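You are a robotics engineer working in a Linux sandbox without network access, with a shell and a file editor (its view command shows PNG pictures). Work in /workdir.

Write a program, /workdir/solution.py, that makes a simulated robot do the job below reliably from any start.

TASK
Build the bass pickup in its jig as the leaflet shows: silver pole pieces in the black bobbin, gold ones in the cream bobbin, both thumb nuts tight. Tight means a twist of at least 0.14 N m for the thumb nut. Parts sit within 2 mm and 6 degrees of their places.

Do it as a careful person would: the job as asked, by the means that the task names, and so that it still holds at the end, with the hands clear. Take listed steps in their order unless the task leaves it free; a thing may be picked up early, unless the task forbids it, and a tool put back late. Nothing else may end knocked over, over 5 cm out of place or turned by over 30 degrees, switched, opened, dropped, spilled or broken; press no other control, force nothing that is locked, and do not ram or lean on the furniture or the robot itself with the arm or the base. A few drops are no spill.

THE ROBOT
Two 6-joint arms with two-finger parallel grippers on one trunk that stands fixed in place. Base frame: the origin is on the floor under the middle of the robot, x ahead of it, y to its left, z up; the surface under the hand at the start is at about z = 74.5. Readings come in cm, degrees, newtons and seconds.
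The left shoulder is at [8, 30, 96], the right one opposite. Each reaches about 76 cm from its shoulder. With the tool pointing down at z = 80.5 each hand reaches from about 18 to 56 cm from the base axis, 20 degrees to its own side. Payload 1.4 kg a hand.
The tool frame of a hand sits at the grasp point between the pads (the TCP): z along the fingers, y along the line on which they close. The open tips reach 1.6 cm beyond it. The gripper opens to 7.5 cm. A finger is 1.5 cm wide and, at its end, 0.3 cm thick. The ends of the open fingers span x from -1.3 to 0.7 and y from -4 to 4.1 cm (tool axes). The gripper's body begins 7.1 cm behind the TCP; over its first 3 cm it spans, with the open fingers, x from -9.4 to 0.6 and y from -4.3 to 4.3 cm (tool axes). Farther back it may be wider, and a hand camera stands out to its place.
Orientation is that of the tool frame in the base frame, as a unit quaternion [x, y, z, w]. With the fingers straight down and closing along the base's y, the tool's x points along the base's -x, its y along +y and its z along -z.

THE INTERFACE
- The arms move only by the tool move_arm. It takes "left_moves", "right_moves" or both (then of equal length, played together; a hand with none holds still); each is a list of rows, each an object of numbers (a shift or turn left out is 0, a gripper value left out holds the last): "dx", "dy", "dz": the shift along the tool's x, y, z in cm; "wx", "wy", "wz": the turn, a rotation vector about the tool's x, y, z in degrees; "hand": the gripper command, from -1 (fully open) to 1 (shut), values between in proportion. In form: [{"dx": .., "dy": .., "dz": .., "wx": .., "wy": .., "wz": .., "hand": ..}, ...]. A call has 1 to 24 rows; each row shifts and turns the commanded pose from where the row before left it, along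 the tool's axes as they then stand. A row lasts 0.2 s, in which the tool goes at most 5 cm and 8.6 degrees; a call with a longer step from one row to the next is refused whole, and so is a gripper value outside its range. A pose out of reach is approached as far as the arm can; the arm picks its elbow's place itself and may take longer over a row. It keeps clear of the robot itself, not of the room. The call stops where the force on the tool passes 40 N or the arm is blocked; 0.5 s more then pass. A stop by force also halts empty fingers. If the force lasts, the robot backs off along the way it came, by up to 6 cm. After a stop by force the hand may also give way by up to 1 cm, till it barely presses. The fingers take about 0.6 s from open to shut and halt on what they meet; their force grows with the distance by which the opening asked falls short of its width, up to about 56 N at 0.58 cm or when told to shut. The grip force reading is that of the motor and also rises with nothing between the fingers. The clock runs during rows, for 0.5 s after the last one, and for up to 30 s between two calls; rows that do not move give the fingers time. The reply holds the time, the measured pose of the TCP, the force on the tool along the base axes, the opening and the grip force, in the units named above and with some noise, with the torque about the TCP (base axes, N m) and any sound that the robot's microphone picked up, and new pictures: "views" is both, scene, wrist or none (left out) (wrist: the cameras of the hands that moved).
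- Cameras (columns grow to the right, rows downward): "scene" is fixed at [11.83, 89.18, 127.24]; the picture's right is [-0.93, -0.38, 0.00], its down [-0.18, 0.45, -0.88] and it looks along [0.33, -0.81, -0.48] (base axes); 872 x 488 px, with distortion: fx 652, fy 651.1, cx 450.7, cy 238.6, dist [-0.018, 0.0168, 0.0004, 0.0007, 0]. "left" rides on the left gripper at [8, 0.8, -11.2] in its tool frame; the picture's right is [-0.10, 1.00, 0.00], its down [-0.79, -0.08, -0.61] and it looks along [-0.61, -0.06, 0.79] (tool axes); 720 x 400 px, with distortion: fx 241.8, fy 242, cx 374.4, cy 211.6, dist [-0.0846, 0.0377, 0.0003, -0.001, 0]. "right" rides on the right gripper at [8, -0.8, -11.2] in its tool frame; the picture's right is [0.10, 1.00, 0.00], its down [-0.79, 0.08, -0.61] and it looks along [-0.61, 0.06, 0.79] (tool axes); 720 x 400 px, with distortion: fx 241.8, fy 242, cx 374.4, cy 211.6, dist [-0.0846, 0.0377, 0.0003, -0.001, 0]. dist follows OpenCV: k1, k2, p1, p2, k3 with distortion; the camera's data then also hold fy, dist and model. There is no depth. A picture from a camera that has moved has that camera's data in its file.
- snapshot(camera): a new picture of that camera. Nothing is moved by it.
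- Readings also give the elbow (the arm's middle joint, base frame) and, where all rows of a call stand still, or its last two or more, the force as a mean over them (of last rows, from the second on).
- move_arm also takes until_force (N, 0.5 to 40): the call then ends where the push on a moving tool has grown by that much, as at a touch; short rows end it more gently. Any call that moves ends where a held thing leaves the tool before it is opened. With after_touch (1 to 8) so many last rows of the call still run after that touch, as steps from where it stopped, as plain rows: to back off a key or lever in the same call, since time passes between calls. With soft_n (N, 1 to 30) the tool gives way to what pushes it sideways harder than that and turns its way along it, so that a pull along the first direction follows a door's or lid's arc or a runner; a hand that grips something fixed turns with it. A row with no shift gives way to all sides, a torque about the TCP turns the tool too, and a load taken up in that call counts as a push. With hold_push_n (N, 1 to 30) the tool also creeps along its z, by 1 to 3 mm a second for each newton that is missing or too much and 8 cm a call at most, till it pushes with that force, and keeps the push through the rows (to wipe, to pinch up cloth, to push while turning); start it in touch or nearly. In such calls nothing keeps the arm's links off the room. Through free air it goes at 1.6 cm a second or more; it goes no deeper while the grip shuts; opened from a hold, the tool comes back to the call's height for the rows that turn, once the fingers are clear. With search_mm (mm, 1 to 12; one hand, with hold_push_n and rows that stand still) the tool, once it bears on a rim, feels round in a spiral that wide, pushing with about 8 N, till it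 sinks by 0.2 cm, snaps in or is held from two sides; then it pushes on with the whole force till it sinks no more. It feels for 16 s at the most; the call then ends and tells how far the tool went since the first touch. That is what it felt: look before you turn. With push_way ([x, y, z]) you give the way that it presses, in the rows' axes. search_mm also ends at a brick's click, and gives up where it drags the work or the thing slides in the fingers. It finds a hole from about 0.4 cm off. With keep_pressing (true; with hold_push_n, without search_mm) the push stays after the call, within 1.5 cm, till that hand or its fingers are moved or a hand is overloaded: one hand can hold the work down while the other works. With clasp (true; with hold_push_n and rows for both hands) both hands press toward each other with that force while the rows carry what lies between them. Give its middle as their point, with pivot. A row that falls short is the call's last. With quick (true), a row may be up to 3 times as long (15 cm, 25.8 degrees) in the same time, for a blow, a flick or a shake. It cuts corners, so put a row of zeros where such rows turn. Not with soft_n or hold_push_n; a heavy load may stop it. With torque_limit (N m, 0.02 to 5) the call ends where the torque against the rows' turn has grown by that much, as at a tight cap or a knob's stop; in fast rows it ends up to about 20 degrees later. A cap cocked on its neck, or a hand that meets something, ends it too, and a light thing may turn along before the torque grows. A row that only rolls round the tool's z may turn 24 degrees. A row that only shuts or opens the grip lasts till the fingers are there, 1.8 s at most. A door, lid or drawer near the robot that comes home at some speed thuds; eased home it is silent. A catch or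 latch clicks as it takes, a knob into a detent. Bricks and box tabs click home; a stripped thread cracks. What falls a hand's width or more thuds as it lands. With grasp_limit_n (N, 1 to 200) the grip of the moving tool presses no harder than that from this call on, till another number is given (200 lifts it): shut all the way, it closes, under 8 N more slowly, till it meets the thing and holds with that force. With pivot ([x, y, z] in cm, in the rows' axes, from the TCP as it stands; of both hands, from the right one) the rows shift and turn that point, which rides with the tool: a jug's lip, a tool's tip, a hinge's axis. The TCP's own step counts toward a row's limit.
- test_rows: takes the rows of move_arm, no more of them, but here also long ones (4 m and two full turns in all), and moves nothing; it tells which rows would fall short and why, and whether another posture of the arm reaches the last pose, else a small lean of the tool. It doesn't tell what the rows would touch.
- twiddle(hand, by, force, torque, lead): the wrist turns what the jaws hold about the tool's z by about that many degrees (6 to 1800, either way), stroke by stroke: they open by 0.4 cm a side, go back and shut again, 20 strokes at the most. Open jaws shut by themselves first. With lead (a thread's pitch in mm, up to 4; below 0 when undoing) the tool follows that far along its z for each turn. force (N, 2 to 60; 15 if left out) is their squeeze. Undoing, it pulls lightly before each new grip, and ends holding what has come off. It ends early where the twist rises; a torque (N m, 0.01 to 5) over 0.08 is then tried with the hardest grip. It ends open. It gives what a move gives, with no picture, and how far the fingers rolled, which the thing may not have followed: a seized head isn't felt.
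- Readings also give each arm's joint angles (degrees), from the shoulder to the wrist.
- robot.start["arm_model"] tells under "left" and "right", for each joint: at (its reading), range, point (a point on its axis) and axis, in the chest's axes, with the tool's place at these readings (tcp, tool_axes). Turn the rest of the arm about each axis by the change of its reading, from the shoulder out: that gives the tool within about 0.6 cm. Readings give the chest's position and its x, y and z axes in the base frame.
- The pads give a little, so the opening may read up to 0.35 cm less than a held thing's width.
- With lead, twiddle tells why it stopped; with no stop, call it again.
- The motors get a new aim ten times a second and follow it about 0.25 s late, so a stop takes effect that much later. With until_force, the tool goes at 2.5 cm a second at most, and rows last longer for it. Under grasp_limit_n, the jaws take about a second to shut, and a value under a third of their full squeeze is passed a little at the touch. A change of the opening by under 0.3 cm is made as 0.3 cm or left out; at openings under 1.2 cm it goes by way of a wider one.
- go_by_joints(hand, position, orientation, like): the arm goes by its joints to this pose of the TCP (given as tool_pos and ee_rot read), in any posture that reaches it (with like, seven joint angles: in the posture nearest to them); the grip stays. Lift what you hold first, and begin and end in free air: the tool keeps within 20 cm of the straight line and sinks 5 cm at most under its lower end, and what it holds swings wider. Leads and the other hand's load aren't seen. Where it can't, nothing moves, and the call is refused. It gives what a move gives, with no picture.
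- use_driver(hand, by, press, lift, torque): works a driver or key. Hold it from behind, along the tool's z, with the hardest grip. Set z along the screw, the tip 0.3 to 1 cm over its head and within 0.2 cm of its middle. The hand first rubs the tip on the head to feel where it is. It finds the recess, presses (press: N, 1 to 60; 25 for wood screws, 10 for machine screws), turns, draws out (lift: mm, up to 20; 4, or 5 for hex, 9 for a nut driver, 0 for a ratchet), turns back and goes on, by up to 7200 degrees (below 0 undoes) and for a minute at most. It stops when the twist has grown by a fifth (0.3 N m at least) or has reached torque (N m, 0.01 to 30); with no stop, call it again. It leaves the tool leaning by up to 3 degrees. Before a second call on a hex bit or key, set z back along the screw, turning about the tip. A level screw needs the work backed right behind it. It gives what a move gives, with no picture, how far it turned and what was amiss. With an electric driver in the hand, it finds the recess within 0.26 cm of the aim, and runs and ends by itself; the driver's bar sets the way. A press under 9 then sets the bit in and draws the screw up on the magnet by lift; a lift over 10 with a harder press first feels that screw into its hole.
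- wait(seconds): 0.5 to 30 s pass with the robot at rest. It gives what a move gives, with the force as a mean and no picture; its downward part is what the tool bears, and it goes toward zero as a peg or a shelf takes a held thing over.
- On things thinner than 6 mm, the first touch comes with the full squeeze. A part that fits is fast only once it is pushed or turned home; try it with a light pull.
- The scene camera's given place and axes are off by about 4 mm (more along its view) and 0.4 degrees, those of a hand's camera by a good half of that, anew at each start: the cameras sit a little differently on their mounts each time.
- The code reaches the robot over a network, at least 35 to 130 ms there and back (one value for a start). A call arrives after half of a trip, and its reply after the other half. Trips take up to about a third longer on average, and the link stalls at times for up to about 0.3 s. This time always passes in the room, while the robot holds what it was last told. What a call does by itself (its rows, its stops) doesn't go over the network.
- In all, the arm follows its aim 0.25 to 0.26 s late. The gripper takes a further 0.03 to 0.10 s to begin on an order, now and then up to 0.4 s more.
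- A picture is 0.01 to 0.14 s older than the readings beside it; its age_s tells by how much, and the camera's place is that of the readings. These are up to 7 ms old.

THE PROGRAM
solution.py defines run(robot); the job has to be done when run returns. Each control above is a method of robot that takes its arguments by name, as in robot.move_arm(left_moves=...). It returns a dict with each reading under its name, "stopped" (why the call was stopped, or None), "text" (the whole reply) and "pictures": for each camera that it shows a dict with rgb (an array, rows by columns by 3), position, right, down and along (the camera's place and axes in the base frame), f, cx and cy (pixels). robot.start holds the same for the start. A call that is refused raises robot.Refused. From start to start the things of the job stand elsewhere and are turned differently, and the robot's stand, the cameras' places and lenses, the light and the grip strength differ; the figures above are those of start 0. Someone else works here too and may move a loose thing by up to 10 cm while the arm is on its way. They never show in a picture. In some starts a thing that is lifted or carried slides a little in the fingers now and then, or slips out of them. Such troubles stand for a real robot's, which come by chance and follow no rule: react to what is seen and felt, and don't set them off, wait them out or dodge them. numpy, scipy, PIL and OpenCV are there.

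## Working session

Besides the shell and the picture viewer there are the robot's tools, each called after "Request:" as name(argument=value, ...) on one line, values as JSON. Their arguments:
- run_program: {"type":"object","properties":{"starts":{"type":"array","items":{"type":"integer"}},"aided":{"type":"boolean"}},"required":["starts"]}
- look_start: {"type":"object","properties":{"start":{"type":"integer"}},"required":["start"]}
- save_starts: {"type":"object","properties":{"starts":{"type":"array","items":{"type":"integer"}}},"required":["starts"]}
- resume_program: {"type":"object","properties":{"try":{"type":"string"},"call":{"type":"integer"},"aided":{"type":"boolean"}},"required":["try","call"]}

Start 0 reads:
time_s: 0.0
left_tool_pos: [31.13, 29.61, 98.71]
left_ee_rot: [0.0, 1.0, -0.005, 0.003]
left_ft_force: [-0.2, 1.0, -0.1]
left_wrist_torque: [0.05, 0.01, 0.0]
left_grip_width: 7.49
left_grip_force: 0.0
left_joint angles: [0.4, 4.7, 0.0, 98.0, 76.9, 89.4, 0.4]
left_elbow: [10.21, 30.0, 122.31]
right_tool_pos: [30.39, -38.19, 98.56]
right_ee_rot: [0.001, 1.0, -0.007, -0.01]
right_ft_force: [0.4, 0.1, -0.1]
right_wrist_torque: [-0.04, 0.0, -0.01]
right_grip_width: 7.49
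right_grip_force: 0.1
right_joint angles: [-15.2, 6.8, 0.0, 96.3, 77.8, 91.1, -15.1]
right_elbow: [10.9, -31.3, 122.18]
chest position: [-0.02, -0.01, 96.01]
chest axes: [[1.0, -0.0004, 0.0], [0.0004, 1.0, 0.0], [0.0, 0.0, 1.0]]
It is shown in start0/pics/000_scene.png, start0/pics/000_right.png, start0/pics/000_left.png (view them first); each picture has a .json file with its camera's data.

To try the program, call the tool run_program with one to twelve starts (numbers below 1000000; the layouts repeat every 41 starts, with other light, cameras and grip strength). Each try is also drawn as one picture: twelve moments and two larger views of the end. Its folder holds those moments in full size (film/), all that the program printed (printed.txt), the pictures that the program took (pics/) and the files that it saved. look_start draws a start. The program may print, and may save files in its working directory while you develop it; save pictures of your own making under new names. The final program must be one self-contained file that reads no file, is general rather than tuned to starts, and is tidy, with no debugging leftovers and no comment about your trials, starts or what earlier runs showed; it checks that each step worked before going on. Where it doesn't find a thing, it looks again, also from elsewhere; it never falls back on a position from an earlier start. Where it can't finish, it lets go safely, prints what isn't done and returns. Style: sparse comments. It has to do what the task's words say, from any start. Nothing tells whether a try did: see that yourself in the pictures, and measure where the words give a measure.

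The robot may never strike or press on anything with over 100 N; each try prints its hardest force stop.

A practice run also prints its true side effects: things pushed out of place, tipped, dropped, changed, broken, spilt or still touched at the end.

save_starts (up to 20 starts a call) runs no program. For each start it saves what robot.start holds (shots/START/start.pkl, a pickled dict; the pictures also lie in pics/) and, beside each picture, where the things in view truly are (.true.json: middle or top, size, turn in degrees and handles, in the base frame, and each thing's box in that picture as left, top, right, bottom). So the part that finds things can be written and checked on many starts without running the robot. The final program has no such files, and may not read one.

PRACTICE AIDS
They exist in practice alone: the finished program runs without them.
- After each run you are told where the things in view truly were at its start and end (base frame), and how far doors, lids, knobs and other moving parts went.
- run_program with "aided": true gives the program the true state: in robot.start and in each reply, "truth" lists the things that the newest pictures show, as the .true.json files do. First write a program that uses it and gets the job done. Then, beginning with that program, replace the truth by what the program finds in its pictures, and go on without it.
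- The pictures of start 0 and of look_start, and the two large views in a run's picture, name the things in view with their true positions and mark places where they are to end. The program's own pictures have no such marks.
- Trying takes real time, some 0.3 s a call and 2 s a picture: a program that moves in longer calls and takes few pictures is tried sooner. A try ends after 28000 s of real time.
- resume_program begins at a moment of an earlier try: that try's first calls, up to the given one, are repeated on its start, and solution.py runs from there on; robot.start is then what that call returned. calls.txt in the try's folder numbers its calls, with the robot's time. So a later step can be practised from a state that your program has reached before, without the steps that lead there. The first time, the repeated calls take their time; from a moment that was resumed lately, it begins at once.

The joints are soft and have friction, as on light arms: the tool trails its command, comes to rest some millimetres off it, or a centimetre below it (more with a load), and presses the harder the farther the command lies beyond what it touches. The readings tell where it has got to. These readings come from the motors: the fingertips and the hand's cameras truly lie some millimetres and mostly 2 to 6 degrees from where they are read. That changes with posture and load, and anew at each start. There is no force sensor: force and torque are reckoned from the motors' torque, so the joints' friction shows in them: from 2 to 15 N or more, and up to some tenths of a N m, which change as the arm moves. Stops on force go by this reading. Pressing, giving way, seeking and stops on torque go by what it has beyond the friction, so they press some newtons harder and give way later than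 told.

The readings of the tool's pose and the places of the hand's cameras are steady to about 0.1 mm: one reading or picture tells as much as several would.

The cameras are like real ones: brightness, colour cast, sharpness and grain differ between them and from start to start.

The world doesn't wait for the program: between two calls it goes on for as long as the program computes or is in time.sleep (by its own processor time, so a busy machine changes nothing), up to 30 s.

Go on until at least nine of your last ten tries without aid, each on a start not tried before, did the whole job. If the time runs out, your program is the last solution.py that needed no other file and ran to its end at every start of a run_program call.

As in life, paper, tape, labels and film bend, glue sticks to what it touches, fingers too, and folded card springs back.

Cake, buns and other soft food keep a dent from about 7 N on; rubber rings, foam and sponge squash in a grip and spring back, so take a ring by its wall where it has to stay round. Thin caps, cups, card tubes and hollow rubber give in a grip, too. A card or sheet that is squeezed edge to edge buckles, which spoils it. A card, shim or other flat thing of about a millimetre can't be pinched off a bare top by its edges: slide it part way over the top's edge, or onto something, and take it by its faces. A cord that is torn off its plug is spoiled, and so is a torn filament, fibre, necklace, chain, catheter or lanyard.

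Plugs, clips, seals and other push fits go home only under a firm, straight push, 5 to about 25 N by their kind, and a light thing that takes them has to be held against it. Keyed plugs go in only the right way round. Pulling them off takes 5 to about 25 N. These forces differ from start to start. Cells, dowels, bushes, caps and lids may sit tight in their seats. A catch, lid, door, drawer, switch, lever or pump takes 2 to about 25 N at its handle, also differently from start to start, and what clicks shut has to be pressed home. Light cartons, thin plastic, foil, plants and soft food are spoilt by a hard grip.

```bash
cd /workdir; ls -laR . | head -60; cat start0/pics/*.json; nproc; free -g; python3 --version; pip list 2>/dev/null | head -60
```

```text
.:
total 16
drwxr-xr-x  4 agent agent 4096 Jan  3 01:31 .
drwxr-xr-x 22 root  root  4096 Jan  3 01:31 ..
drwxr-xr-x  2 agent agent 4096 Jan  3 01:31 pics
drwxr-xr-x  3 agent agent 4096 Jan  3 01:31 start0

./pics:
total 8
drwxr-xr-x 2 agent agent 4096 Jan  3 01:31 .
drwxr-xr-x 4 agent agent 4096 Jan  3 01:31 ..

./start0:
total 12
drwxr-xr-x 3 agent agent 4096 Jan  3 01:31 .
drwxr-xr-x 4 agent agent 4096 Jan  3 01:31 ..
drwxr-xr-x 2 agent agent 4096 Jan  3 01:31 pics

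./start0/pics:
total 1376
drwxr-xr-x 2 agent agent   4096 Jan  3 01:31 .
drwxr-xr-x 3 agent agent   4096 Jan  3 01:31 ..
-rw-r--r-- 1 agent agent    274 Jan  1  1970 000_left.json
-rw-r--r-- 1 agent agent 396692 Jan  1  1970 000_left.png
-rw-r--r-- 1 agent agent    273 Jan  1  1970 000_right.json
-rw-r--r-- 1 agent agent 416914 Jan  1  1970 000_right.png
-rw-r--r-- 1 agent agent    274 Jan  1  1970 000_scene.json
-rw-r--r-- 1 agent agent 572348 Jan  1  1970 000_scene.png
{"position": [23.33, 30.55, 109.8], "right": [0.0974, 0.9952, -0.0092], "down": [0.7833, -0.071, 0.6176], "along": [0.6139, -0.0674, -0.7865], "f": 241.8, "cx": 374.4, "cy": 211.6, "fy": 242.0, "dist": [-0.0846, 0.0377, 0.0003, -0.001, 0], "model": "radial", "age_s": 0.045}{"position": [22.74, -38.7, 109.93], "right": [-0.0954, 0.9953, -0.012], "down": [0.7993, 0.0838, 0.595], "along": [0.5932, 0.0472, -0.8036], "f": 241.8, "cx": 374.4, "cy": 211.6, "fy": 242.0, "dist": [-0.0846, 0.0377, 0.0003, -0.001, 0], "model": "radial", "age_s": 0.041}{"position": [11.83, 89.18, 127.24], "right": [-0.9269, -0.3754, 0.0], "down": [-0.1811, 0.4472, -0.8759], "along": [0.3288, -0.8119, -0.4824], "f": 652.0, "cx": 450.7, "cy": 238.6, "fy": 651.1, "dist": [-0.018, 0.0168, 0.0004, 0.0007, 0], "model": "radial", "age_s": 0.037}2
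               total        used        free      shared  buff/cache   available
Mem:               3           0           3           0           0           3
Swap:              0           0           0
Python 3.13.15
```

View /workdir/start0/pics/000_scene.png

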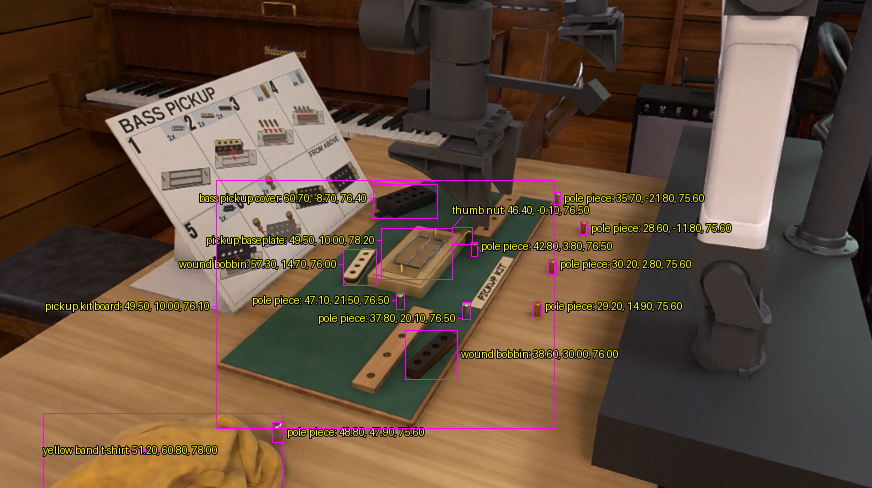

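View /workdir/start0/pics/000_right.png

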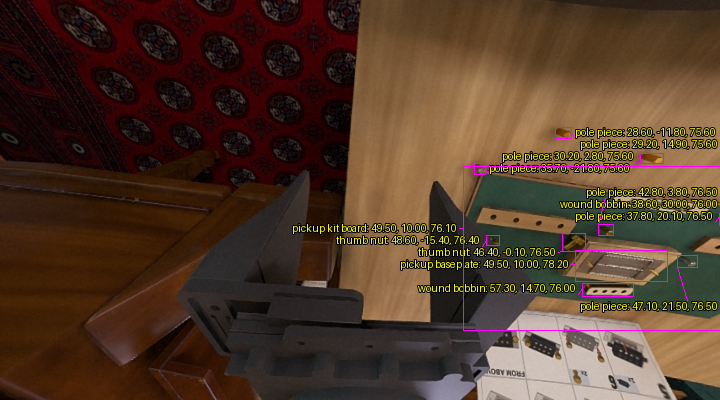

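View /workdir/start0/pics/000_left.png

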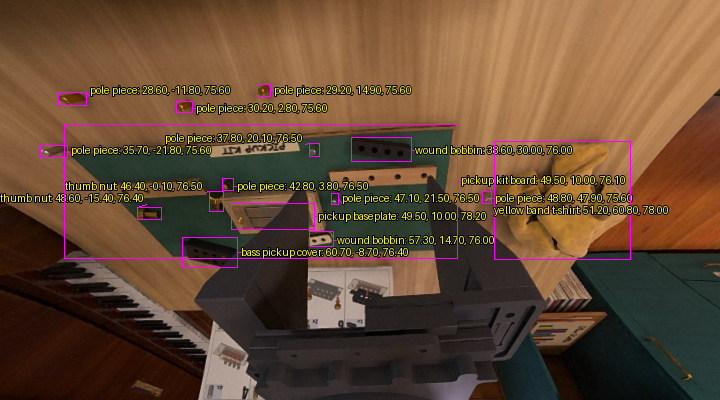

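Request:
save_starts(starts=[0,1,2,3,4,5,6,7,8,9,10,11,12,13,14,15,16,17,18,19])

```text
shots/0: start.pkl, pics/000_scene.true.json, pics/000_right.true.json, pics/000_left.true.json
shots/1: start.pkl, pics/000_scene.true.json, pics/000_right.true.json, pics/000_left.true.json
shots/2: start.pkl, pics/000_scene.true.json, pics/000_right.true.json, pics/000_left.true.json
shots/3: start.pkl, pics/000_scene.true.json, pics/000_right.true.json, pics/000_left.true.json
shots/4: start.pkl, pics/000_scene.true.json, pics/000_right.true.json, pics/000_left.true.json
shots/5: start.pkl, pics/000_scene.true.json, pics/000_right.true.json, pics/000_left.true.json
shots/6: start.pkl, pics/000_scene.true.json, pics/000_right.true.json, pics/000_left.true.json
shots/7: start.pkl, pics/000_scene.true.json, pics/000_right.true.json, pics/000_left.true.json
shots/8: start.pkl, pics/000_scene.true.json, pics/000_right.true.json, pics/000_left.true.json
shots/9: start.pkl, pics/000_scene.true.json, pics/000_right.true.json, pics/000_left.true.json
shots/10: start.pkl, pics/000_scene.true.json, pics/000_right.true.json, pics/000_left.true.json
shots/11: start.pkl, pics/000_scene.true.json, pics/000_right.true.json, pics/000_left.true.json
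shots/12: start.pkl, pics/000_scene.true.json, pics/000_right.true.json, pics/000_left.true.json
shots/13: start.pkl, pics/000_scene.true.json, pics/000_right.true.json, pics/000_left.true.json
shots/14: start.pkl, pics/000_scene.true.json, pics/000_right.true.json, pics/000_left.true.json
shots/15: start.pkl, pics/000_scene.true.json, pics/000_right.true.json, pics/000_left.true.json
shots/16: start.pkl, pics/000_scene.true.json, pics/000_right.true.json, pics/000_left.true.json
shots/17: start.pkl, pics/000_scene.true.json, pics/000_right.true.json, pics/000_left.true.json
shots/18: start.pkl, pics/000_scene.true.json, pics/000_right.true.json, pics/000_left.true.json
shots/19: start.pkl, pics/000_scene.true.json, pics/000_right.true.json, pics/000_left.true.json
```

```bash
cd /workdir; ls -R shots | head -40; python3 -c "
import numpy, scipy, cv2, PIL; print(numpy.__version__, scipy.__version__, cv2.__version__, PIL.__version__)"; python3 -c "import matplotlib" ; python3 -c "import mujoco"; which gcc
```

```text
shots:
0
1
10
11
12
13
14
15
16
17
18
19
2
3
4
5
6
7
8
9

shots/0:
pics
start.pkl

shots/0/pics:
000_left.json
000_left.png
000_left.true.json
000_right.json
000_right.png
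000_right.true.json
000_scene.json
000_scene.png
000_scene.true.json

shots/1:
pics
start.pkl
2.3.5 1.16.1 4.12.0 12.3.0Traceback (most recent call last):
  File "<string>", line 1, in <module>
    import matplotlib
ModuleNotFoundError: No module named 'matplotlib'
which: no gcc in (/usr/local/sbin:/usr/local/bin:/usr/sbin:/usr/bin:/sbin:/bin)
```

Request:
save_starts(starts=[20,21,22,23,24,25,26,27,28,29,30,31,32,33,34,35,36,37,38,39])

```text
shots/20: start.pkl, pics/000_scene.true.json, pics/000_right.true.json, pics/000_left.true.json
shots/21: start.pkl, pics/000_scene.true.json, pics/000_right.true.json, pics/000_left.true.json
shots/22: start.pkl, pics/000_scene.true.json, pics/000_right.true.json, pics/000_left.true.json
shots/23: start.pkl, pics/000_scene.true.json, pics/000_right.true.json, pics/000_left.true.json
shots/24: start.pkl, pics/000_scene.true.json, pics/000_right.true.json, pics/000_left.true.json
shots/25: start.pkl, pics/000_scene.true.json, pics/000_right.true.json, pics/000_left.true.json
shots/26: start.pkl, pics/000_scene.true.json, pics/000_right.true.json, pics/000_left.true.json
shots/27: start.pkl, pics/000_scene.true.json, pics/000_right.true.json, pics/000_left.true.json
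shots/28: start.pkl, pics/000_scene.true.json, pics/000_right.true.json, pics/000_left.true.json
shots/29: start.pkl, pics/000_scene.true.json, pics/000_right.true.json, pics/000_left.true.json
shots/30: start.pkl, pics/000_scene.true.json, pics/000_right.true.json, pics/000_left.true.json
shots/31: start.pkl, pics/000_scene.true.json, pics/000_right.true.json, pics/000_left.true.json
shots/32: start.pkl, pics/000_scene.true.json, pics/000_right.true.json, pics/000_left.true.json
shots/33: start.pkl, pics/000_scene.true.json, pics/000_right.true.json, pics/000_left.true.json
shots/34: start.pkl, pics/000_scene.true.json, pics/000_right.true.json, pics/000_left.true.json
shots/35: start.pkl, pics/000_scene.true.json, pics/000_right.true.json, pics/000_left.true.json
shots/36: start.pkl, pics/000_scene.true.json, pics/000_right.true.json, pics/000_left.true.json
shots/37: start.pkl, pics/000_scene.true.json, pics/000_right.true.json, pics/000_left.true.json
shots/38: start.pkl, pics/000_scene.true.json, pics/000_right.true.json, pics/000_left.true.json
shots/39: start.pkl, pics/000_scene.true.json, pics/000_right.true.json, pics/000_left.true.json
```

```bash
cd /workdir; mkdir -p tmp; python3 -c "
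import cv2, numpy as np
im=cv2.imread('shots/0/pics/000_scene.png')
c=im[40:330,90:400]
cv2.imwrite('tmp/a.png',cv2.resize(c,None,fx=4,fy=4,interpolation=cv2.INTER_CUBIC))
c=im[170:440,300:600]
cv2.imwrite('tmp/b.png',cv2.resize(c,None,fx=4,fy=4,interpolation=cv2.INTER_CUBIC))
ims=[cv2.imread(f'shots/{i}/pics/000_scene.png') for i in range(1,7)]
cv2.imwrite('tmp/c.png',np.vstack([np.hstack(ims[i:i+2]) for i in (0,2,4)]))
"
```

```text
(no output)
```

View /workdir/tmp/a.png

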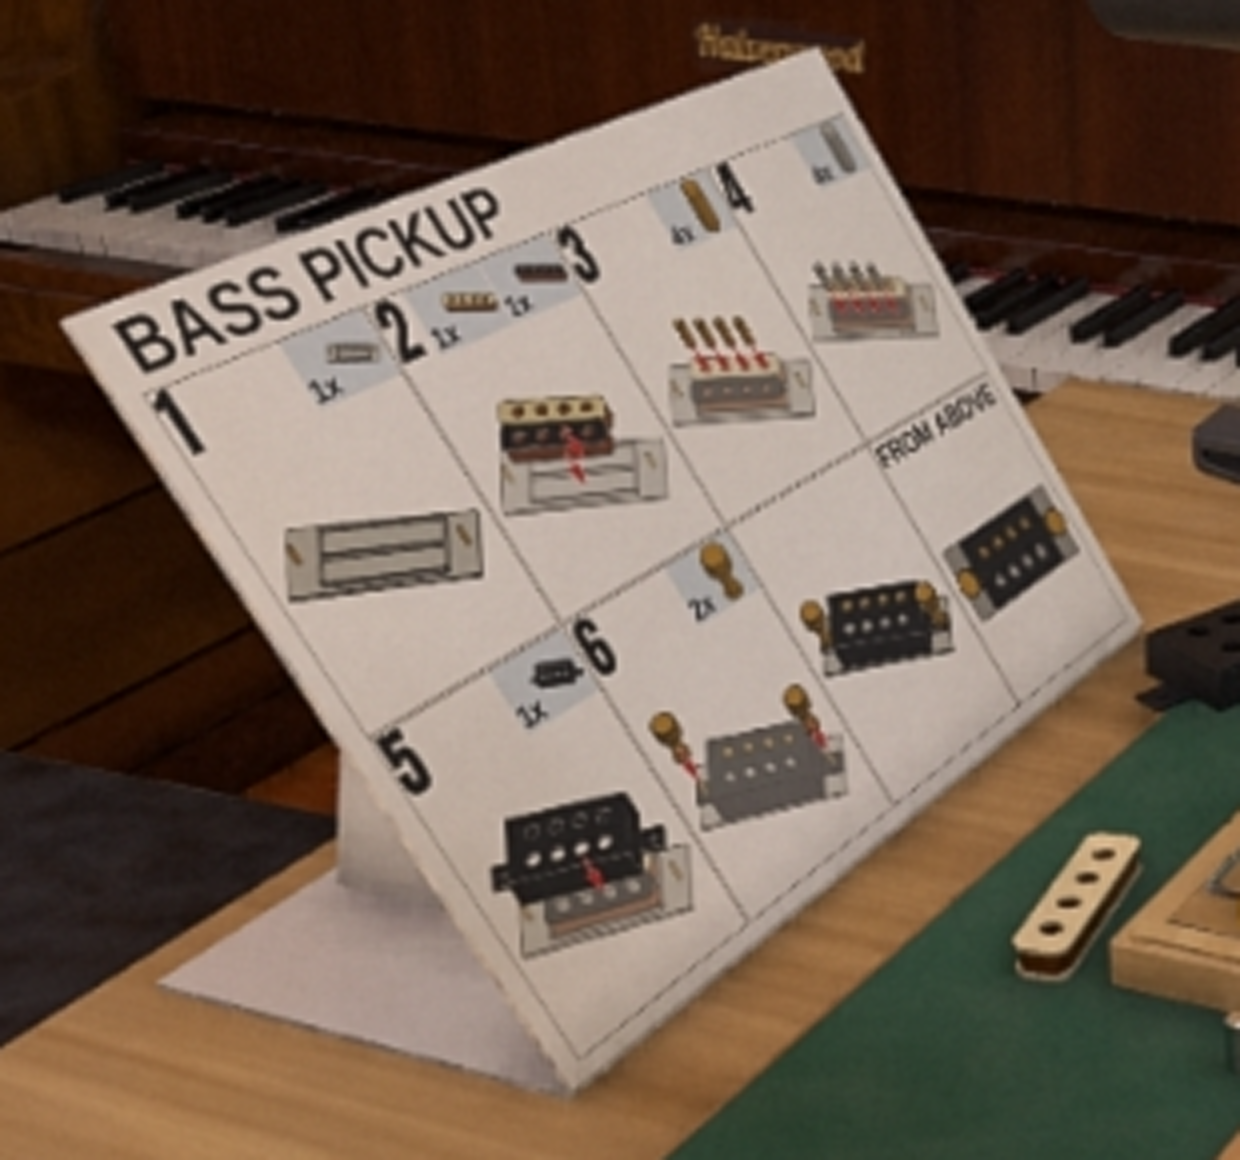

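View /workdir/tmp/b.png

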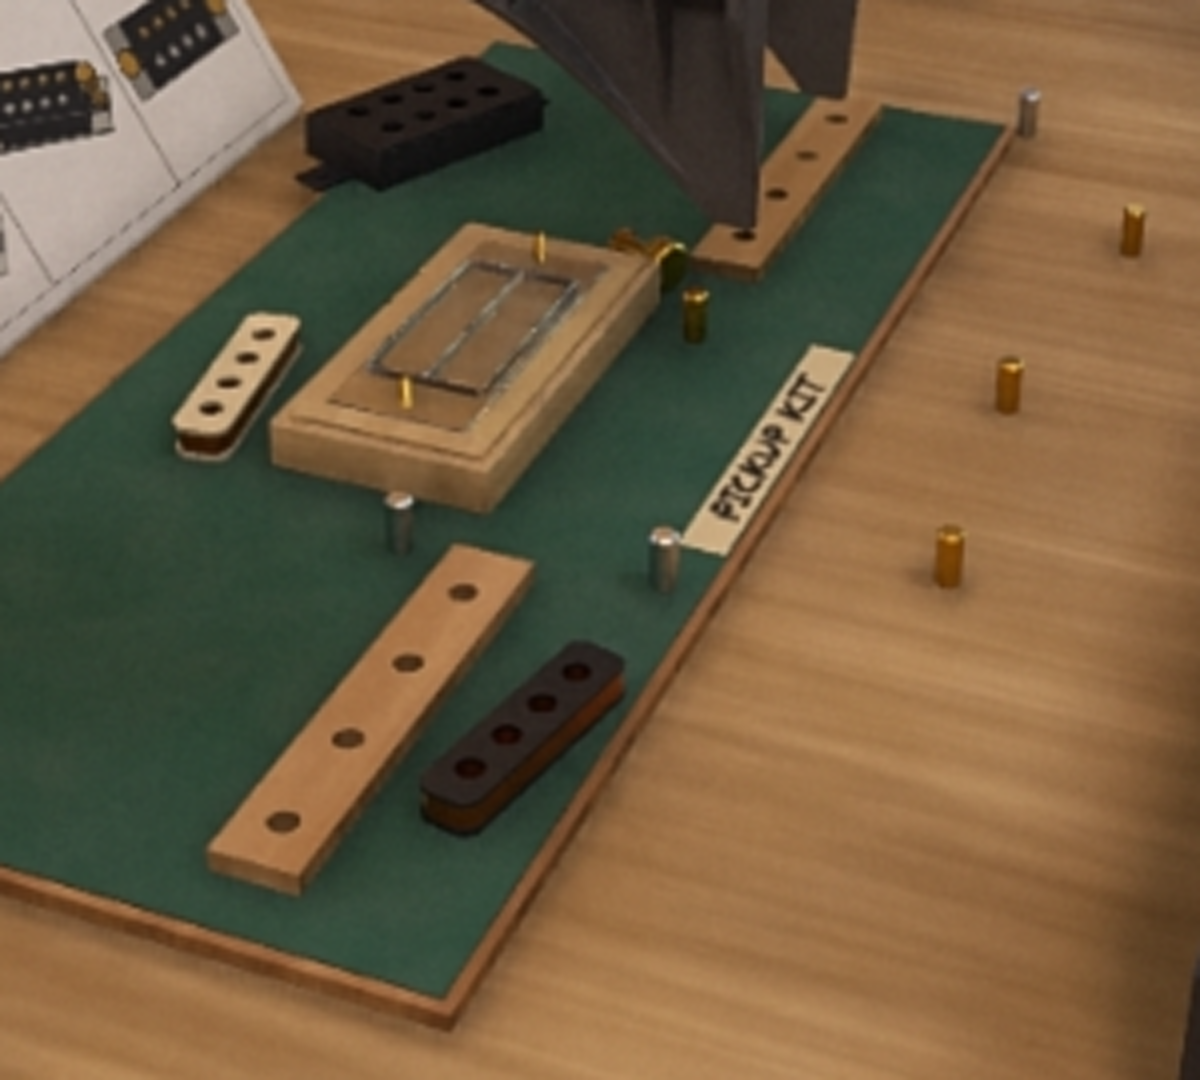

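View /workdir/tmp/c.png

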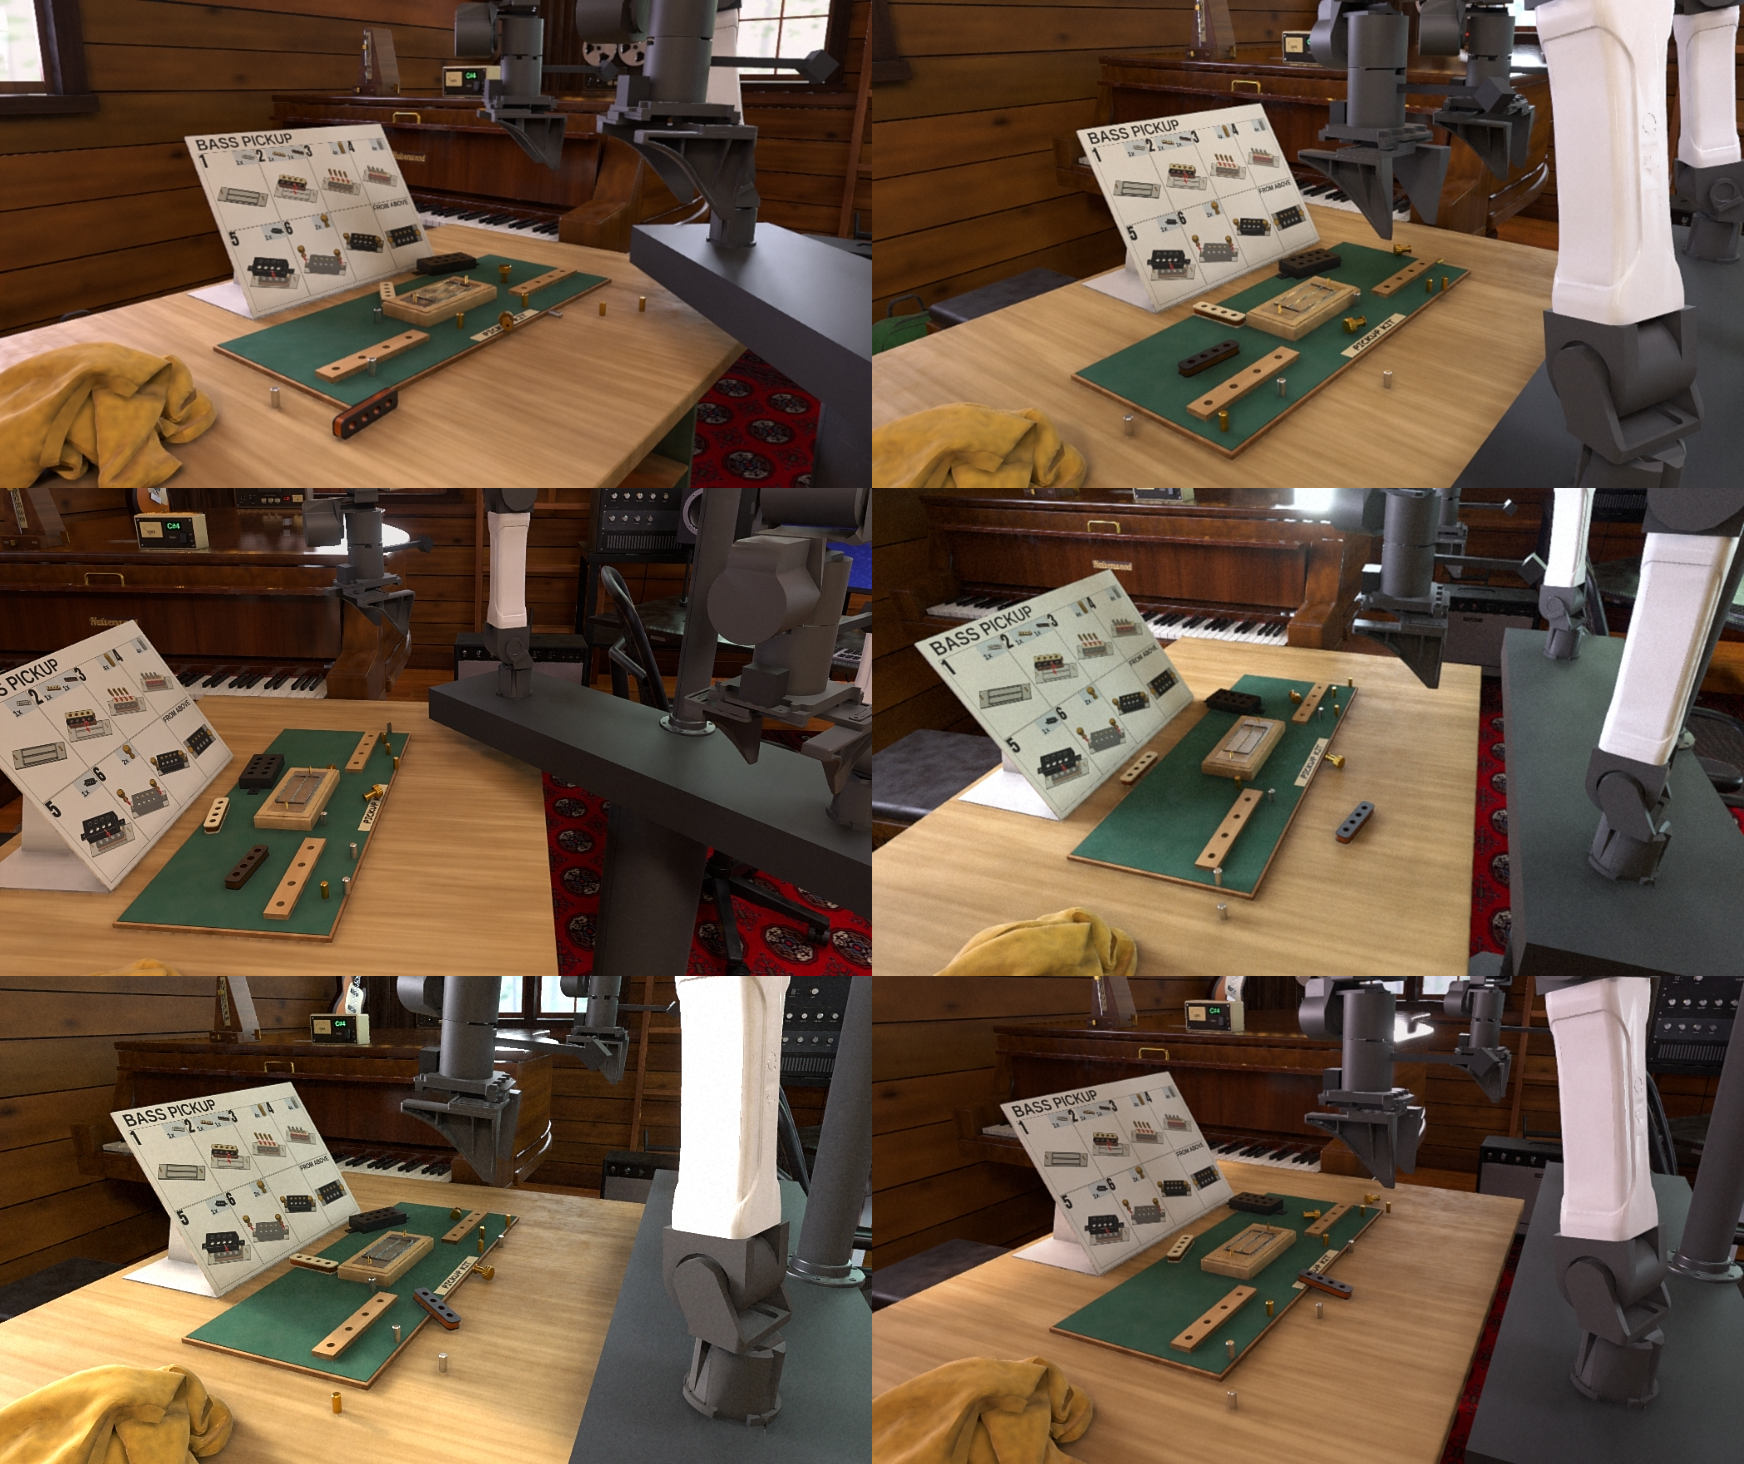

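Request:
save_starts(starts=[40,41,42,43])

```text
shots/40: start.pkl, pics/000_scene.true.json, pics/000_right.true.json, pics/000_left.true.json
shots/41: start.pkl, pics/000_scene.true.json, pics/000_right.true.json, pics/000_left.true.json
shots/42: start.pkl, pics/000_scene.true.json, pics/000_right.true.json, pics/000_left.true.json
shots/43: start.pkl, pics/000_scene.true.json, pics/000_right.true.json, pics/000_left.true.json
```

```bash
cd /workdir; cat > tmp/tab.py <<'E'
import json, numpy as np, pickle,sys
def things(i):
    out={}
    for c in ('scene','left','right'):
        for t in json.load(open(f'shots/{i}/pics/000_{c}.true.json'))['things']:
            out[(t['name'],tuple(t['centre']))]=t
    return list(out.values())
if __name__=='__main__':
  for i in range(41):
    T=things(i)
    s=pickle.load(open(f'shots/{i}/start.pkl','rb'))
    def f(n):
        return ' '.join(f"({t['centre'][0]:.0f},{t['centre'][1]:.0f},{t['centre'][2]:.1f}"+(f" y{t['yaw']:.0f}" if n!='pole piece' or t['tilt'] else '')+(f" T{t['tilt']}" if t['tilt'] else '')+")" for t in T if t['name']==n)
    print(i,'base',f('pickup baseplate'),'bob',f('wound bobbin'),'cov',f('bass pickup cover'),'nut',f('thumb nut'))
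    print('   pole',f('pole piece'), set(t['name'] for t in T)-{'pickup baseplate','wound bobbin','bass pickup cover','thumb nut','pole piece','pickup kit board','yellow band t-shirt'})
E
python3 tmp/tab.py
```

```text
0 base (50,10,78.2 y-90) bob (39,30,76.0 y79) (57,15,76.0 y99) cov (61,-9,76.4 y-115) nut (49,-15,76.4 y-23 T80) (46,-0,76.5 y63 T90)
   pole (47,22,76.5) (36,-22,75.6) (49,48,75.6) (38,20,76.5) (29,-12,75.6) (30,3,75.6) (43,4,76.5) (29,15,75.6) set()
1 base (49,-35,78.2 y-135) bob (60,-2,75.6 y50 T90) (58,-40,76.0 y93) cov (46,-56,76.4 y27) nut (37,-46,76.9 y-135) (41,-25,76.5 y84 T90)
   pole (59,-29,76.5) (32,-31,75.0 y-140 T90) (70,-6,75.6) (60,-11,76.5) (36,-33,76.5) (18,-32,75.6) (25,-31,75.6) (47,-26,76.5) {'pickup leaflet'}
2 base (54,0,78.2 y-90) bob (56,19,76.0 y-97) (64,9,76.0 y-177) cov (64,-15,76.4 y75) nut (45,1,76.5 y-107 T90) (54,-30,76.5 y-131 T90)
   pole (35,10,75.6) (49,-6,76.5) (43,20,76.5) (53,34,75.6) (48,-32,75.0 y179 T90) (41,-20,76.5) (43,-18,76.5) (44,28,76.5) set()
3 base (49,-35,78.2 y-135) bob (63,-22,76.0 y-142) (61,-38,76.0 y57) cov (50,-48,76.4 y51) nut (40,-28,76.4 y-3 T79) (41,-41,76.4 y-50 T79)
   pole (56,-10,76.5) (21,-50,76.5) (50,-26,76.5) (51,-16,76.5) (25,-46,76.5) (28,-41,76.5) (30,-35,76.5) (58,-10,76.5) set()
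4 base (60,5,78.2 y-90) bob (37,18,75.1 y74) (75,15,75.1 y-91) cov (68,-10,76.4 y172) nut (44,4,75.6 y-26 T90) (57,-15,76.5 y-52 T90)
   pole (50,18,76.5) (50,-10,76.5) (51,35,76.5) (48,39,75.6) (48,-25,76.5) (50,-20,76.5) (47,-12,76.5) (56,16,76.5) set()
5 base (54,-5,78.2 y-90) bob (41,8,76.0 y149 T11) (65,1,76.0 y175) cov (65,-21,76.4 y-119) nut (39,-7,75.6 y-17 T90) (52,-30,76.5 y-77 T90)
   pole (52,6,76.5) (40,-20,75.6) (35,19,75.6) (42,17,76.5) (42,-29,76.5) (44,-21,76.5) (42,-15,76.5) (42,30,75.6) set()
6 base (60,0,78.2 y-90) bob (44,5,75.7 y175 T8) (71,4,76.0 y-72) cov (70,-20,76.4 y-3) nut (57,-19,76.5 y32 T90) (50,-36,75.6 y-127 T90)
   pole (47,27,76.5) (45,-10,75.6) (42,34,75.6) (41,13,75.6) (50,-9,76.5) (49,-25,76.5) (45,-32,75.6) (47,16,76.5) set()
7 base (54,5,78.2 y-90) bob (43,9,76.0 y-161) (64,11,76.0 y-158) cov (63,-1,76.4 y82) nut (54,-12,76.9 y-90) (52,-21,76.5 y82 T90)
   pole (46,16,76.5) (44,-22,76.5) (44,32,76.5) (52,39,75.6) (43,-9,76.5) (42,-5,76.5) (44,-15,76.5) (40,19,75.6) set()
8 base (50,15,78.2 y-90) bob (37,36,76.0 y155) (58,17,76.0 y75) cov (54,-6,76.4 y66) nut (40,17,76.4 y-177 T79) (49,-16,76.0 y-89 T52)
   pole (46,25,76.5) (39,8,76.5) (38,29,76.5) (40,41,76.5) (34,-4,75.0 y92 T90) (37,-6,76.5) (40,-4,76.5) (42,26,76.5) {'piano eighth octave c key'}
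9 base (50,10,78.2 y-90) bob (51,29,76.0 y-97) (61,18,76.0 y-147) cov (62,-3,76.4 y-102) nut (38,10,76.5 y20 T90) (47,-2,76.5 y17 T90)
   pole (34,20,75.6) (40,-22,75.0 y0 T90) (38,20,76.5) (49,20,76.5) (35,-2,75.0 y90 T90) (27,-11,75.6) (38,-4,76.5) (36,38,76.5) set()
10 base (49,-28,78.2 y-135) bob (63,-15,76.0 y-142) (64,-31,76.0 y-83) cov (40,-47,76.4 y-140) nut (30,-44,76.5 y173 T90) (35,-20,75.6 y-147 T90)
   pole (40,-12,75.6) (39,-31,75.9 y-50 T90) (54,-6,76.5) (69,0,75.6) (36,-26,76.5) (39,-28,76.5) (24,-22,75.6) (69,4,75.6) set()
11 base (50,15,78.2 y-90) bob (38,43,76.0 y69) (58,18,76.0 y156) cov (60,-1,76.4 y-14) nut (47,3,76.5 y68 T90) (30,14,75.5 y-27 T80)
   pole (46,26,76.5) (37,-7,76.5) (42,22,76.5) (40,30,76.5) (40,-6,76.5) (31,5,75.6) (41,-3,76.5) (33,19,75.6) {'piano eighth octave c key'}
12 base (50,10,78.2 y-90) bob (34,27,75.8 y15 T9) (58,16,76.0 y-74) cov (60,-8,76.4 y-101) nut (45,-20,76.5 y-179 T90) (48,-4,76.5 y22 T90)
   pole (42,36,76.5) (37,-8,76.5) (37,17,76.5) (36,44,75.6) (39,-0,76.5) (35,-21,75.6) (42,4,76.5) (43,17,76.5) set()
13 base (50,-5,78.2 y-90) bob (36,8,76.0 y-180 T11) (62,5,76.0 y105) cov (53,-22,76.4 y86) nut (46,-28,76.4 y23 T80) (38,-37,75.8 y-59 T100)
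   pole (38,30,75.6) (35,-12,75.6) (48,30,75.6) (43,29,75.6) (42,-14,76.5) (38,-34,76.5) (35,-28,75.6) (42,6,76.5) set()
14 base (50,5,78.2 y-90) bob (39,27,76.0 y84) (62,16,76.0 y-7) cov (59,-2,76.4 y96) nut (36,-0,75.8 y179 T101) (40,5,76.5 y-171 T90)
   pole (39,13,76.5) (32,-26,75.6) (48,39,75.6) (36,19,76.5) (27,-12,75.6) (30,-1,75.6) (41,-20,76.5) (42,12,76.5) set()
15 base (60,0,78.2 y-90) bob (48,35,75.6 y134 T29) (65,12,76.0 y164) cov (68,-9,76.4 y-71) nut (47,-3,76.5 y-161 T90) (49,-36,75.5 y107 T80)
   pole (38,8,75.6) (51,-25,76.5) (45,22,75.6) (49,13,76.5) (46,-33,75.0 y2 T90) (47,-26,76.5) (50,-17,76.5) (57,35,75.6) set()
16 base (54,0,78.2 y-90) bob (39,8,75.8 y132 T10) (67,6,76.0 y-20) cov (62,-20,76.4 y-95) nut (54,-22,76.5 y119 T90) (52,-29,76.5 y-4 T90)
   pole (42,28,76.5) (47,-32,75.0 y176 T90) (41,39,75.6) (44,34,75.6) (46,-16,76.5) (45,-8,76.5) (42,-27,76.5) (56,10,76.5) set()
17 base (50,-5,78.2 y-90) bob (27,20,75.1 y-118) (57,2,76.0 y126) cov (58,-20,76.4 y-2) nut (49,-32,76.5 y73 T90) (40,-11,76.5 y-71 T90)
   pole (40,2,76.5) (39,-18,76.5) (43,-1,76.5) (36,6,76.5) (29,-26,75.6) (39,-26,76.5) (37,-16,76.5) (36,10,76.5) set()
18 base (60,-5,78.2 y-90) bob (45,12,75.8 y-117 T12) (69,6,76.0 y-158) cov (64,-21,76.4 y0) nut (50,-38,75.6 y36 T90) (57,-34,76.5 y10 T90)
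   pole (53,4,76.5) (49,-32,76.5) (49,31,75.6) (47,22,76.5) (48,-23,76.5) (46,-13,76.5) (38,-16,75.6) (61,8,76.5) set()
19 base (54,-5,78.2 y-90) bob (56,14,76.0 y-97) (69,11,75.7 y-90 T35) cov (63,-13,76.4 y104) nut (48,-8,76.5 y174 T90) (51,-16,76.5 y140 T90)
   pole (46,25,76.5) (42,-19,76.5) (43,3,76.5) (54,7,76.5) (42,-16,76.5) (46,-33,76.5) (36,-17,75.6) (44,9,76.5) set()
20 base (50,10,78.2 y-90) bob (36,44,75.6 y-49 T7) (65,23,75.1 y-98) cov (57,-10,76.4 y-95) nut (36,14,76.5 y161 T90) (47,-14,76.5 y-129 T90)
   pole (28,24,75.6) (36,-9,76.5) (53,23,76.5) (38,28,76.5) (39,1,76.5) (44,-22,75.6) (40,-10,76.5) (47,20,76.5) set()
21 base (54,0,78.2 y-90) bob (39,14,75.6 y86 T90) (63,-1,76.0 y49) cov (62,-16,76.4 y-67) nut (52,-25,76.5 y-157 T90) (40,-34,75.6 y-146 T90)
   pole (51,35,75.6) (41,-7,76.5) (32,22,75.6) (46,11,76.5) (42,-20,76.5) (40,-28,75.0 y91 T90) (46,-24,76.5) (53,9,76.5) set()
22 base (50,5,78.2 y-90) bob (51,24,76.0 y-97) (59,6,76.0 y-148) cov (57,-15,76.4 y-95) nut (48,-24,76.4 y-116 T79) (41,2,76.5 y-88 T90)
   pole (35,26,75.0 y86 T90) (36,-5,76.5) (39,14,76.5) (32,19,75.6) (38,-23,76.5) (44,-6,76.5) (36,-11,76.5) (39,29,76.5) set()
23 base (60,5,78.2 y-90) bob (48,37,75.9 y93 T10) (75,8,75.1 y87) cov (67,-17,76.4 y-112) nut (51,0,76.5 y-127 T90) (59,-13,76.5 y-162 T90)
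   pole (50,22,76.5) (47,-21,76.5) (43,27,75.6) (50,13,76.5) (41,-3,75.6) (50,-4,76.5) (47,-16,76.5) (50,9,76.5) set()
24 base (60,5,78.2 y-90) bob (37,21,75.1 y86) (72,14,76.0 y141) cov (67,-15,76.4 y-95) nut (48,-28,75.5 y-98 T80) (59,-20,76.5 y24 T90)
   pole (51,39,75.6) (54,-4,76.5) (50,17,76.5) (50,11,76.5) (46,-20,76.5) (50,-3,76.5) (45,-12,75.6) (50,13,76.5) set()
25 base (64,0,78.2 y-90) bob (52,35,75.1 y38) (73,10,76.0 y47) cov (70,-16,76.4 y93) nut (64,-23,76.5 y98 T90) (64,-27,76.5 y-128 T90)
   pole (53,21,76.5) (50,-7,75.0 y-87 T90) (50,21,75.6) (44,25,75.6) (52,-32,75.6) (50,-21,75.6) (50,-11,75.0 y-88 T90) (52,6,76.5) set()
26 base (54,0,78.2 y-90) bob (34,24,75.1 y46) (64,6,76.0 y62) cov (63,-15,76.4 y-27) nut (52,-16,76.4 y8 T79) (44,-6,76.5 y85 T90)
   pole (56,9,76.5) (46,-29,76.5) (44,17,76.5) (42,9,76.5) (40,-16,75.0 y-91 T90) (44,-13,76.5) (45,-24,76.5) (43,6,76.5) set()
27 base (54,0,78.2 y-90) bob (46,35,75.6 y-94 T6) (66,-1,76.0 y-6) cov (64,-18,76.4 y58) nut (46,-1,76.5 y99 T90) (52,-10,76.5 y-3 T90)
   pole (36,14,75.6) (46,-20,76.5) (47,7,76.5) (41,12,76.5) (45,-30,76.5) (47,-8,76.5) (38,-8,75.6) (40,5,75.0 y-92 T90) set()
28 base (46,-32,78.2 y-135) bob (38,-7,75.1 y-81) (68,-30,75.1 y47) cov (42,-46,76.4 y129) nut (31,-46,76.5 y66 T90) (38,-27,76.5 y107 T90)
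   pole (41,-20,76.5) (20,-41,76.5) (69,-6,75.6) (52,-13,76.5) (25,-39,76.5) (35,-30,76.5) (32,-30,76.5) (35,-15,75.6) {'pickup leaflet'}
29 base (64,-5,78.2 y-90) bob (46,8,75.1 y24) (79,13,75.8 y-97 T23) cov (76,-22,76.4 y-72) nut (64,-27,76.5 y76 T90) (54,-6,76.5 y-39 T90)
   pole (59,29,75.6) (42,-17,75.6) (55,30,75.6) (55,4,76.5) (50,-36,75.0 y-79 T90) (52,-11,76.5) (41,-13,75.6) (51,23,76.5) set()
30 base  bob (34,26,75.7 y-125 T9) (54,25,76.0 y3) cov (59,9,76.4 y100) nut (38,-20,75.6 y30 T90) (40,16,76.5 y-50 T90)
   pole (38,46,76.5) (43,7,76.5) (39,50,75.6) (46,28,76.5) (30,7,75.6) (26,6,75.6) (37,3,76.5) (31,36,75.6) {'piano eighth octave c key', 'piano seventh octave a key', 'piano seventh octave b key'}
31 base (50,5,78.2 y-90) bob (34,23,75.6 y85 T90) (58,10,76.0 y140) cov (56,-10,76.4 y-8) nut (45,-25,76.5 y47 T90) (42,0,76.5 y-111 T90)
   pole (47,14,76.5) (41,-10,76.5) (41,24,76.5) (36,40,75.6) (36,-6,76.5) (34,-2,75.6) (38,-23,76.5) (44,40,75.6) set()
32 base (50,10,78.2 y-90) bob (36,34,76.0 y90) (65,23,75.1 y-88) cov (54,-10,76.4 y-32) nut (31,9,75.6 y1 T90) (39,-23,75.6 y-160 T90)
   pole (46,43,75.6) (35,-3,75.6) (50,23,76.5) (39,19,76.5) (42,3,76.5) (41,-15,76.5) (38,-14,76.5) (40,22,76.5) {'piano eighth octave c key'}
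33 base (60,0,78.2 y-90) bob (47,8,76.0 y24) (74,13,75.7 y84 T37) cov (72,-5,76.4 y-102) nut (45,-3,75.8 y123 T101) (48,0,76.5 y-89 T90)
   pole (49,29,76.5) (38,-20,75.6) (47,18,76.5) (42,19,75.6) (48,-16,76.5) (48,-13,76.5) (46,-32,75.6) (49,21,76.5) set()
34 base (49,-35,78.2 y-135) bob (44,-20,76.0 y126 T11) (61,-41,76.0 y84) cov (41,-58,76.4 y-58) nut (35,-28,75.8 y164 T101) (32,-52,76.9 y-135)
   pole (51,-19,76.5) (26,-28,75.6) (67,-7,75.6) (57,-11,76.5) (22,-44,76.5) (32,-38,76.5) (30,-40,76.5) (64,-1,75.6) set()
35 base (46,-32,78.2 y-135) bob (60,-19,76.0 y-142) (52,-38,76.0 y-141) cov (38,-50,76.4 y-136) nut (36,-28,76.5 y-167 T90) (17,-49,75.5 y-45 T80)
   pole (44,-11,75.6) (28,-31,76.5) (51,-6,75.6) (65,-3,75.6) (20,-37,75.6) (24,-32,75.6) (26,-25,75.6) (53,-10,76.5) {'pickup leaflet'}
36 base (53,-32,78.2 y-135) bob (67,-19,76.0 y-142) (68,-34,76.0 y78) cov (50,-50,76.4 y-168) nut (34,-48,76.5 y27 T90) (23,-54,75.5 y143 T80)
   pole (72,-3,75.6) (26,-41,76.5) (48,-20,76.5) (60,-10,76.5) (30,-36,76.5) (26,-37,75.6) (24,-48,75.6) (68,0,75.6) set()
37 base (50,15,78.2 y-90) bob (35,27,75.9 y-3 T10) (58,15,76.0 y-116) cov (57,3,76.4 y178) nut (36,12,76.5 y142 T90) (49,-5,76.5 y-46 T90)
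   pole (42,50,75.6) (36,-5,76.5) (47,26,76.5) (36,40,75.6) (37,-2,76.5) (38,-13,76.5) (44,8,76.5) (38,48,75.6) set()
38 base (54,-5,78.2 y-90) bob (41,8,76.0 y34 T12) (67,-2,76.0 y83) cov (62,-25,76.4 y-95) nut (50,-15,76.4 y-19 T79) (54,-20,76.4 y-59 T79)
   pole (52,7,76.5) (42,-16,76.5) (44,16,76.5) (49,-0,76.5) (45,-13,76.5) (42,-32,76.5) (47,-11,76.5) (52,4,76.5) set()
39 base (50,-5,78.2 y-90) bob (36,3,76.0 y160) (58,2,76.0 y133) cov (59,-24,76.4 y-11) nut (34,-7,75.6 y-32 T90) (49,-21,76.5 y-29 T90)
   pole (52,6,76.5) (37,-17,76.5) (32,14,75.6) (38,29,75.6) (41,-33,76.5) (32,-22,75.6) (37,-27,76.5) (46,4,76.5) set()
40 base (50,5,78.2 y-90) bob (34,25,75.7 y-167 T8) (64,22,75.8 y110 T15) cov (60,-0,76.4 y104) nut (33,1,75.5 y63 T80) (46,-25,76.5 y179 T90)
   pole (38,12,76.5) (40,-8,76.5) (27,15,75.6) (41,24,76.5) (37,-21,76.5) (39,-19,76.5) (36,-12,76.5) (32,43,75.6) set()
```

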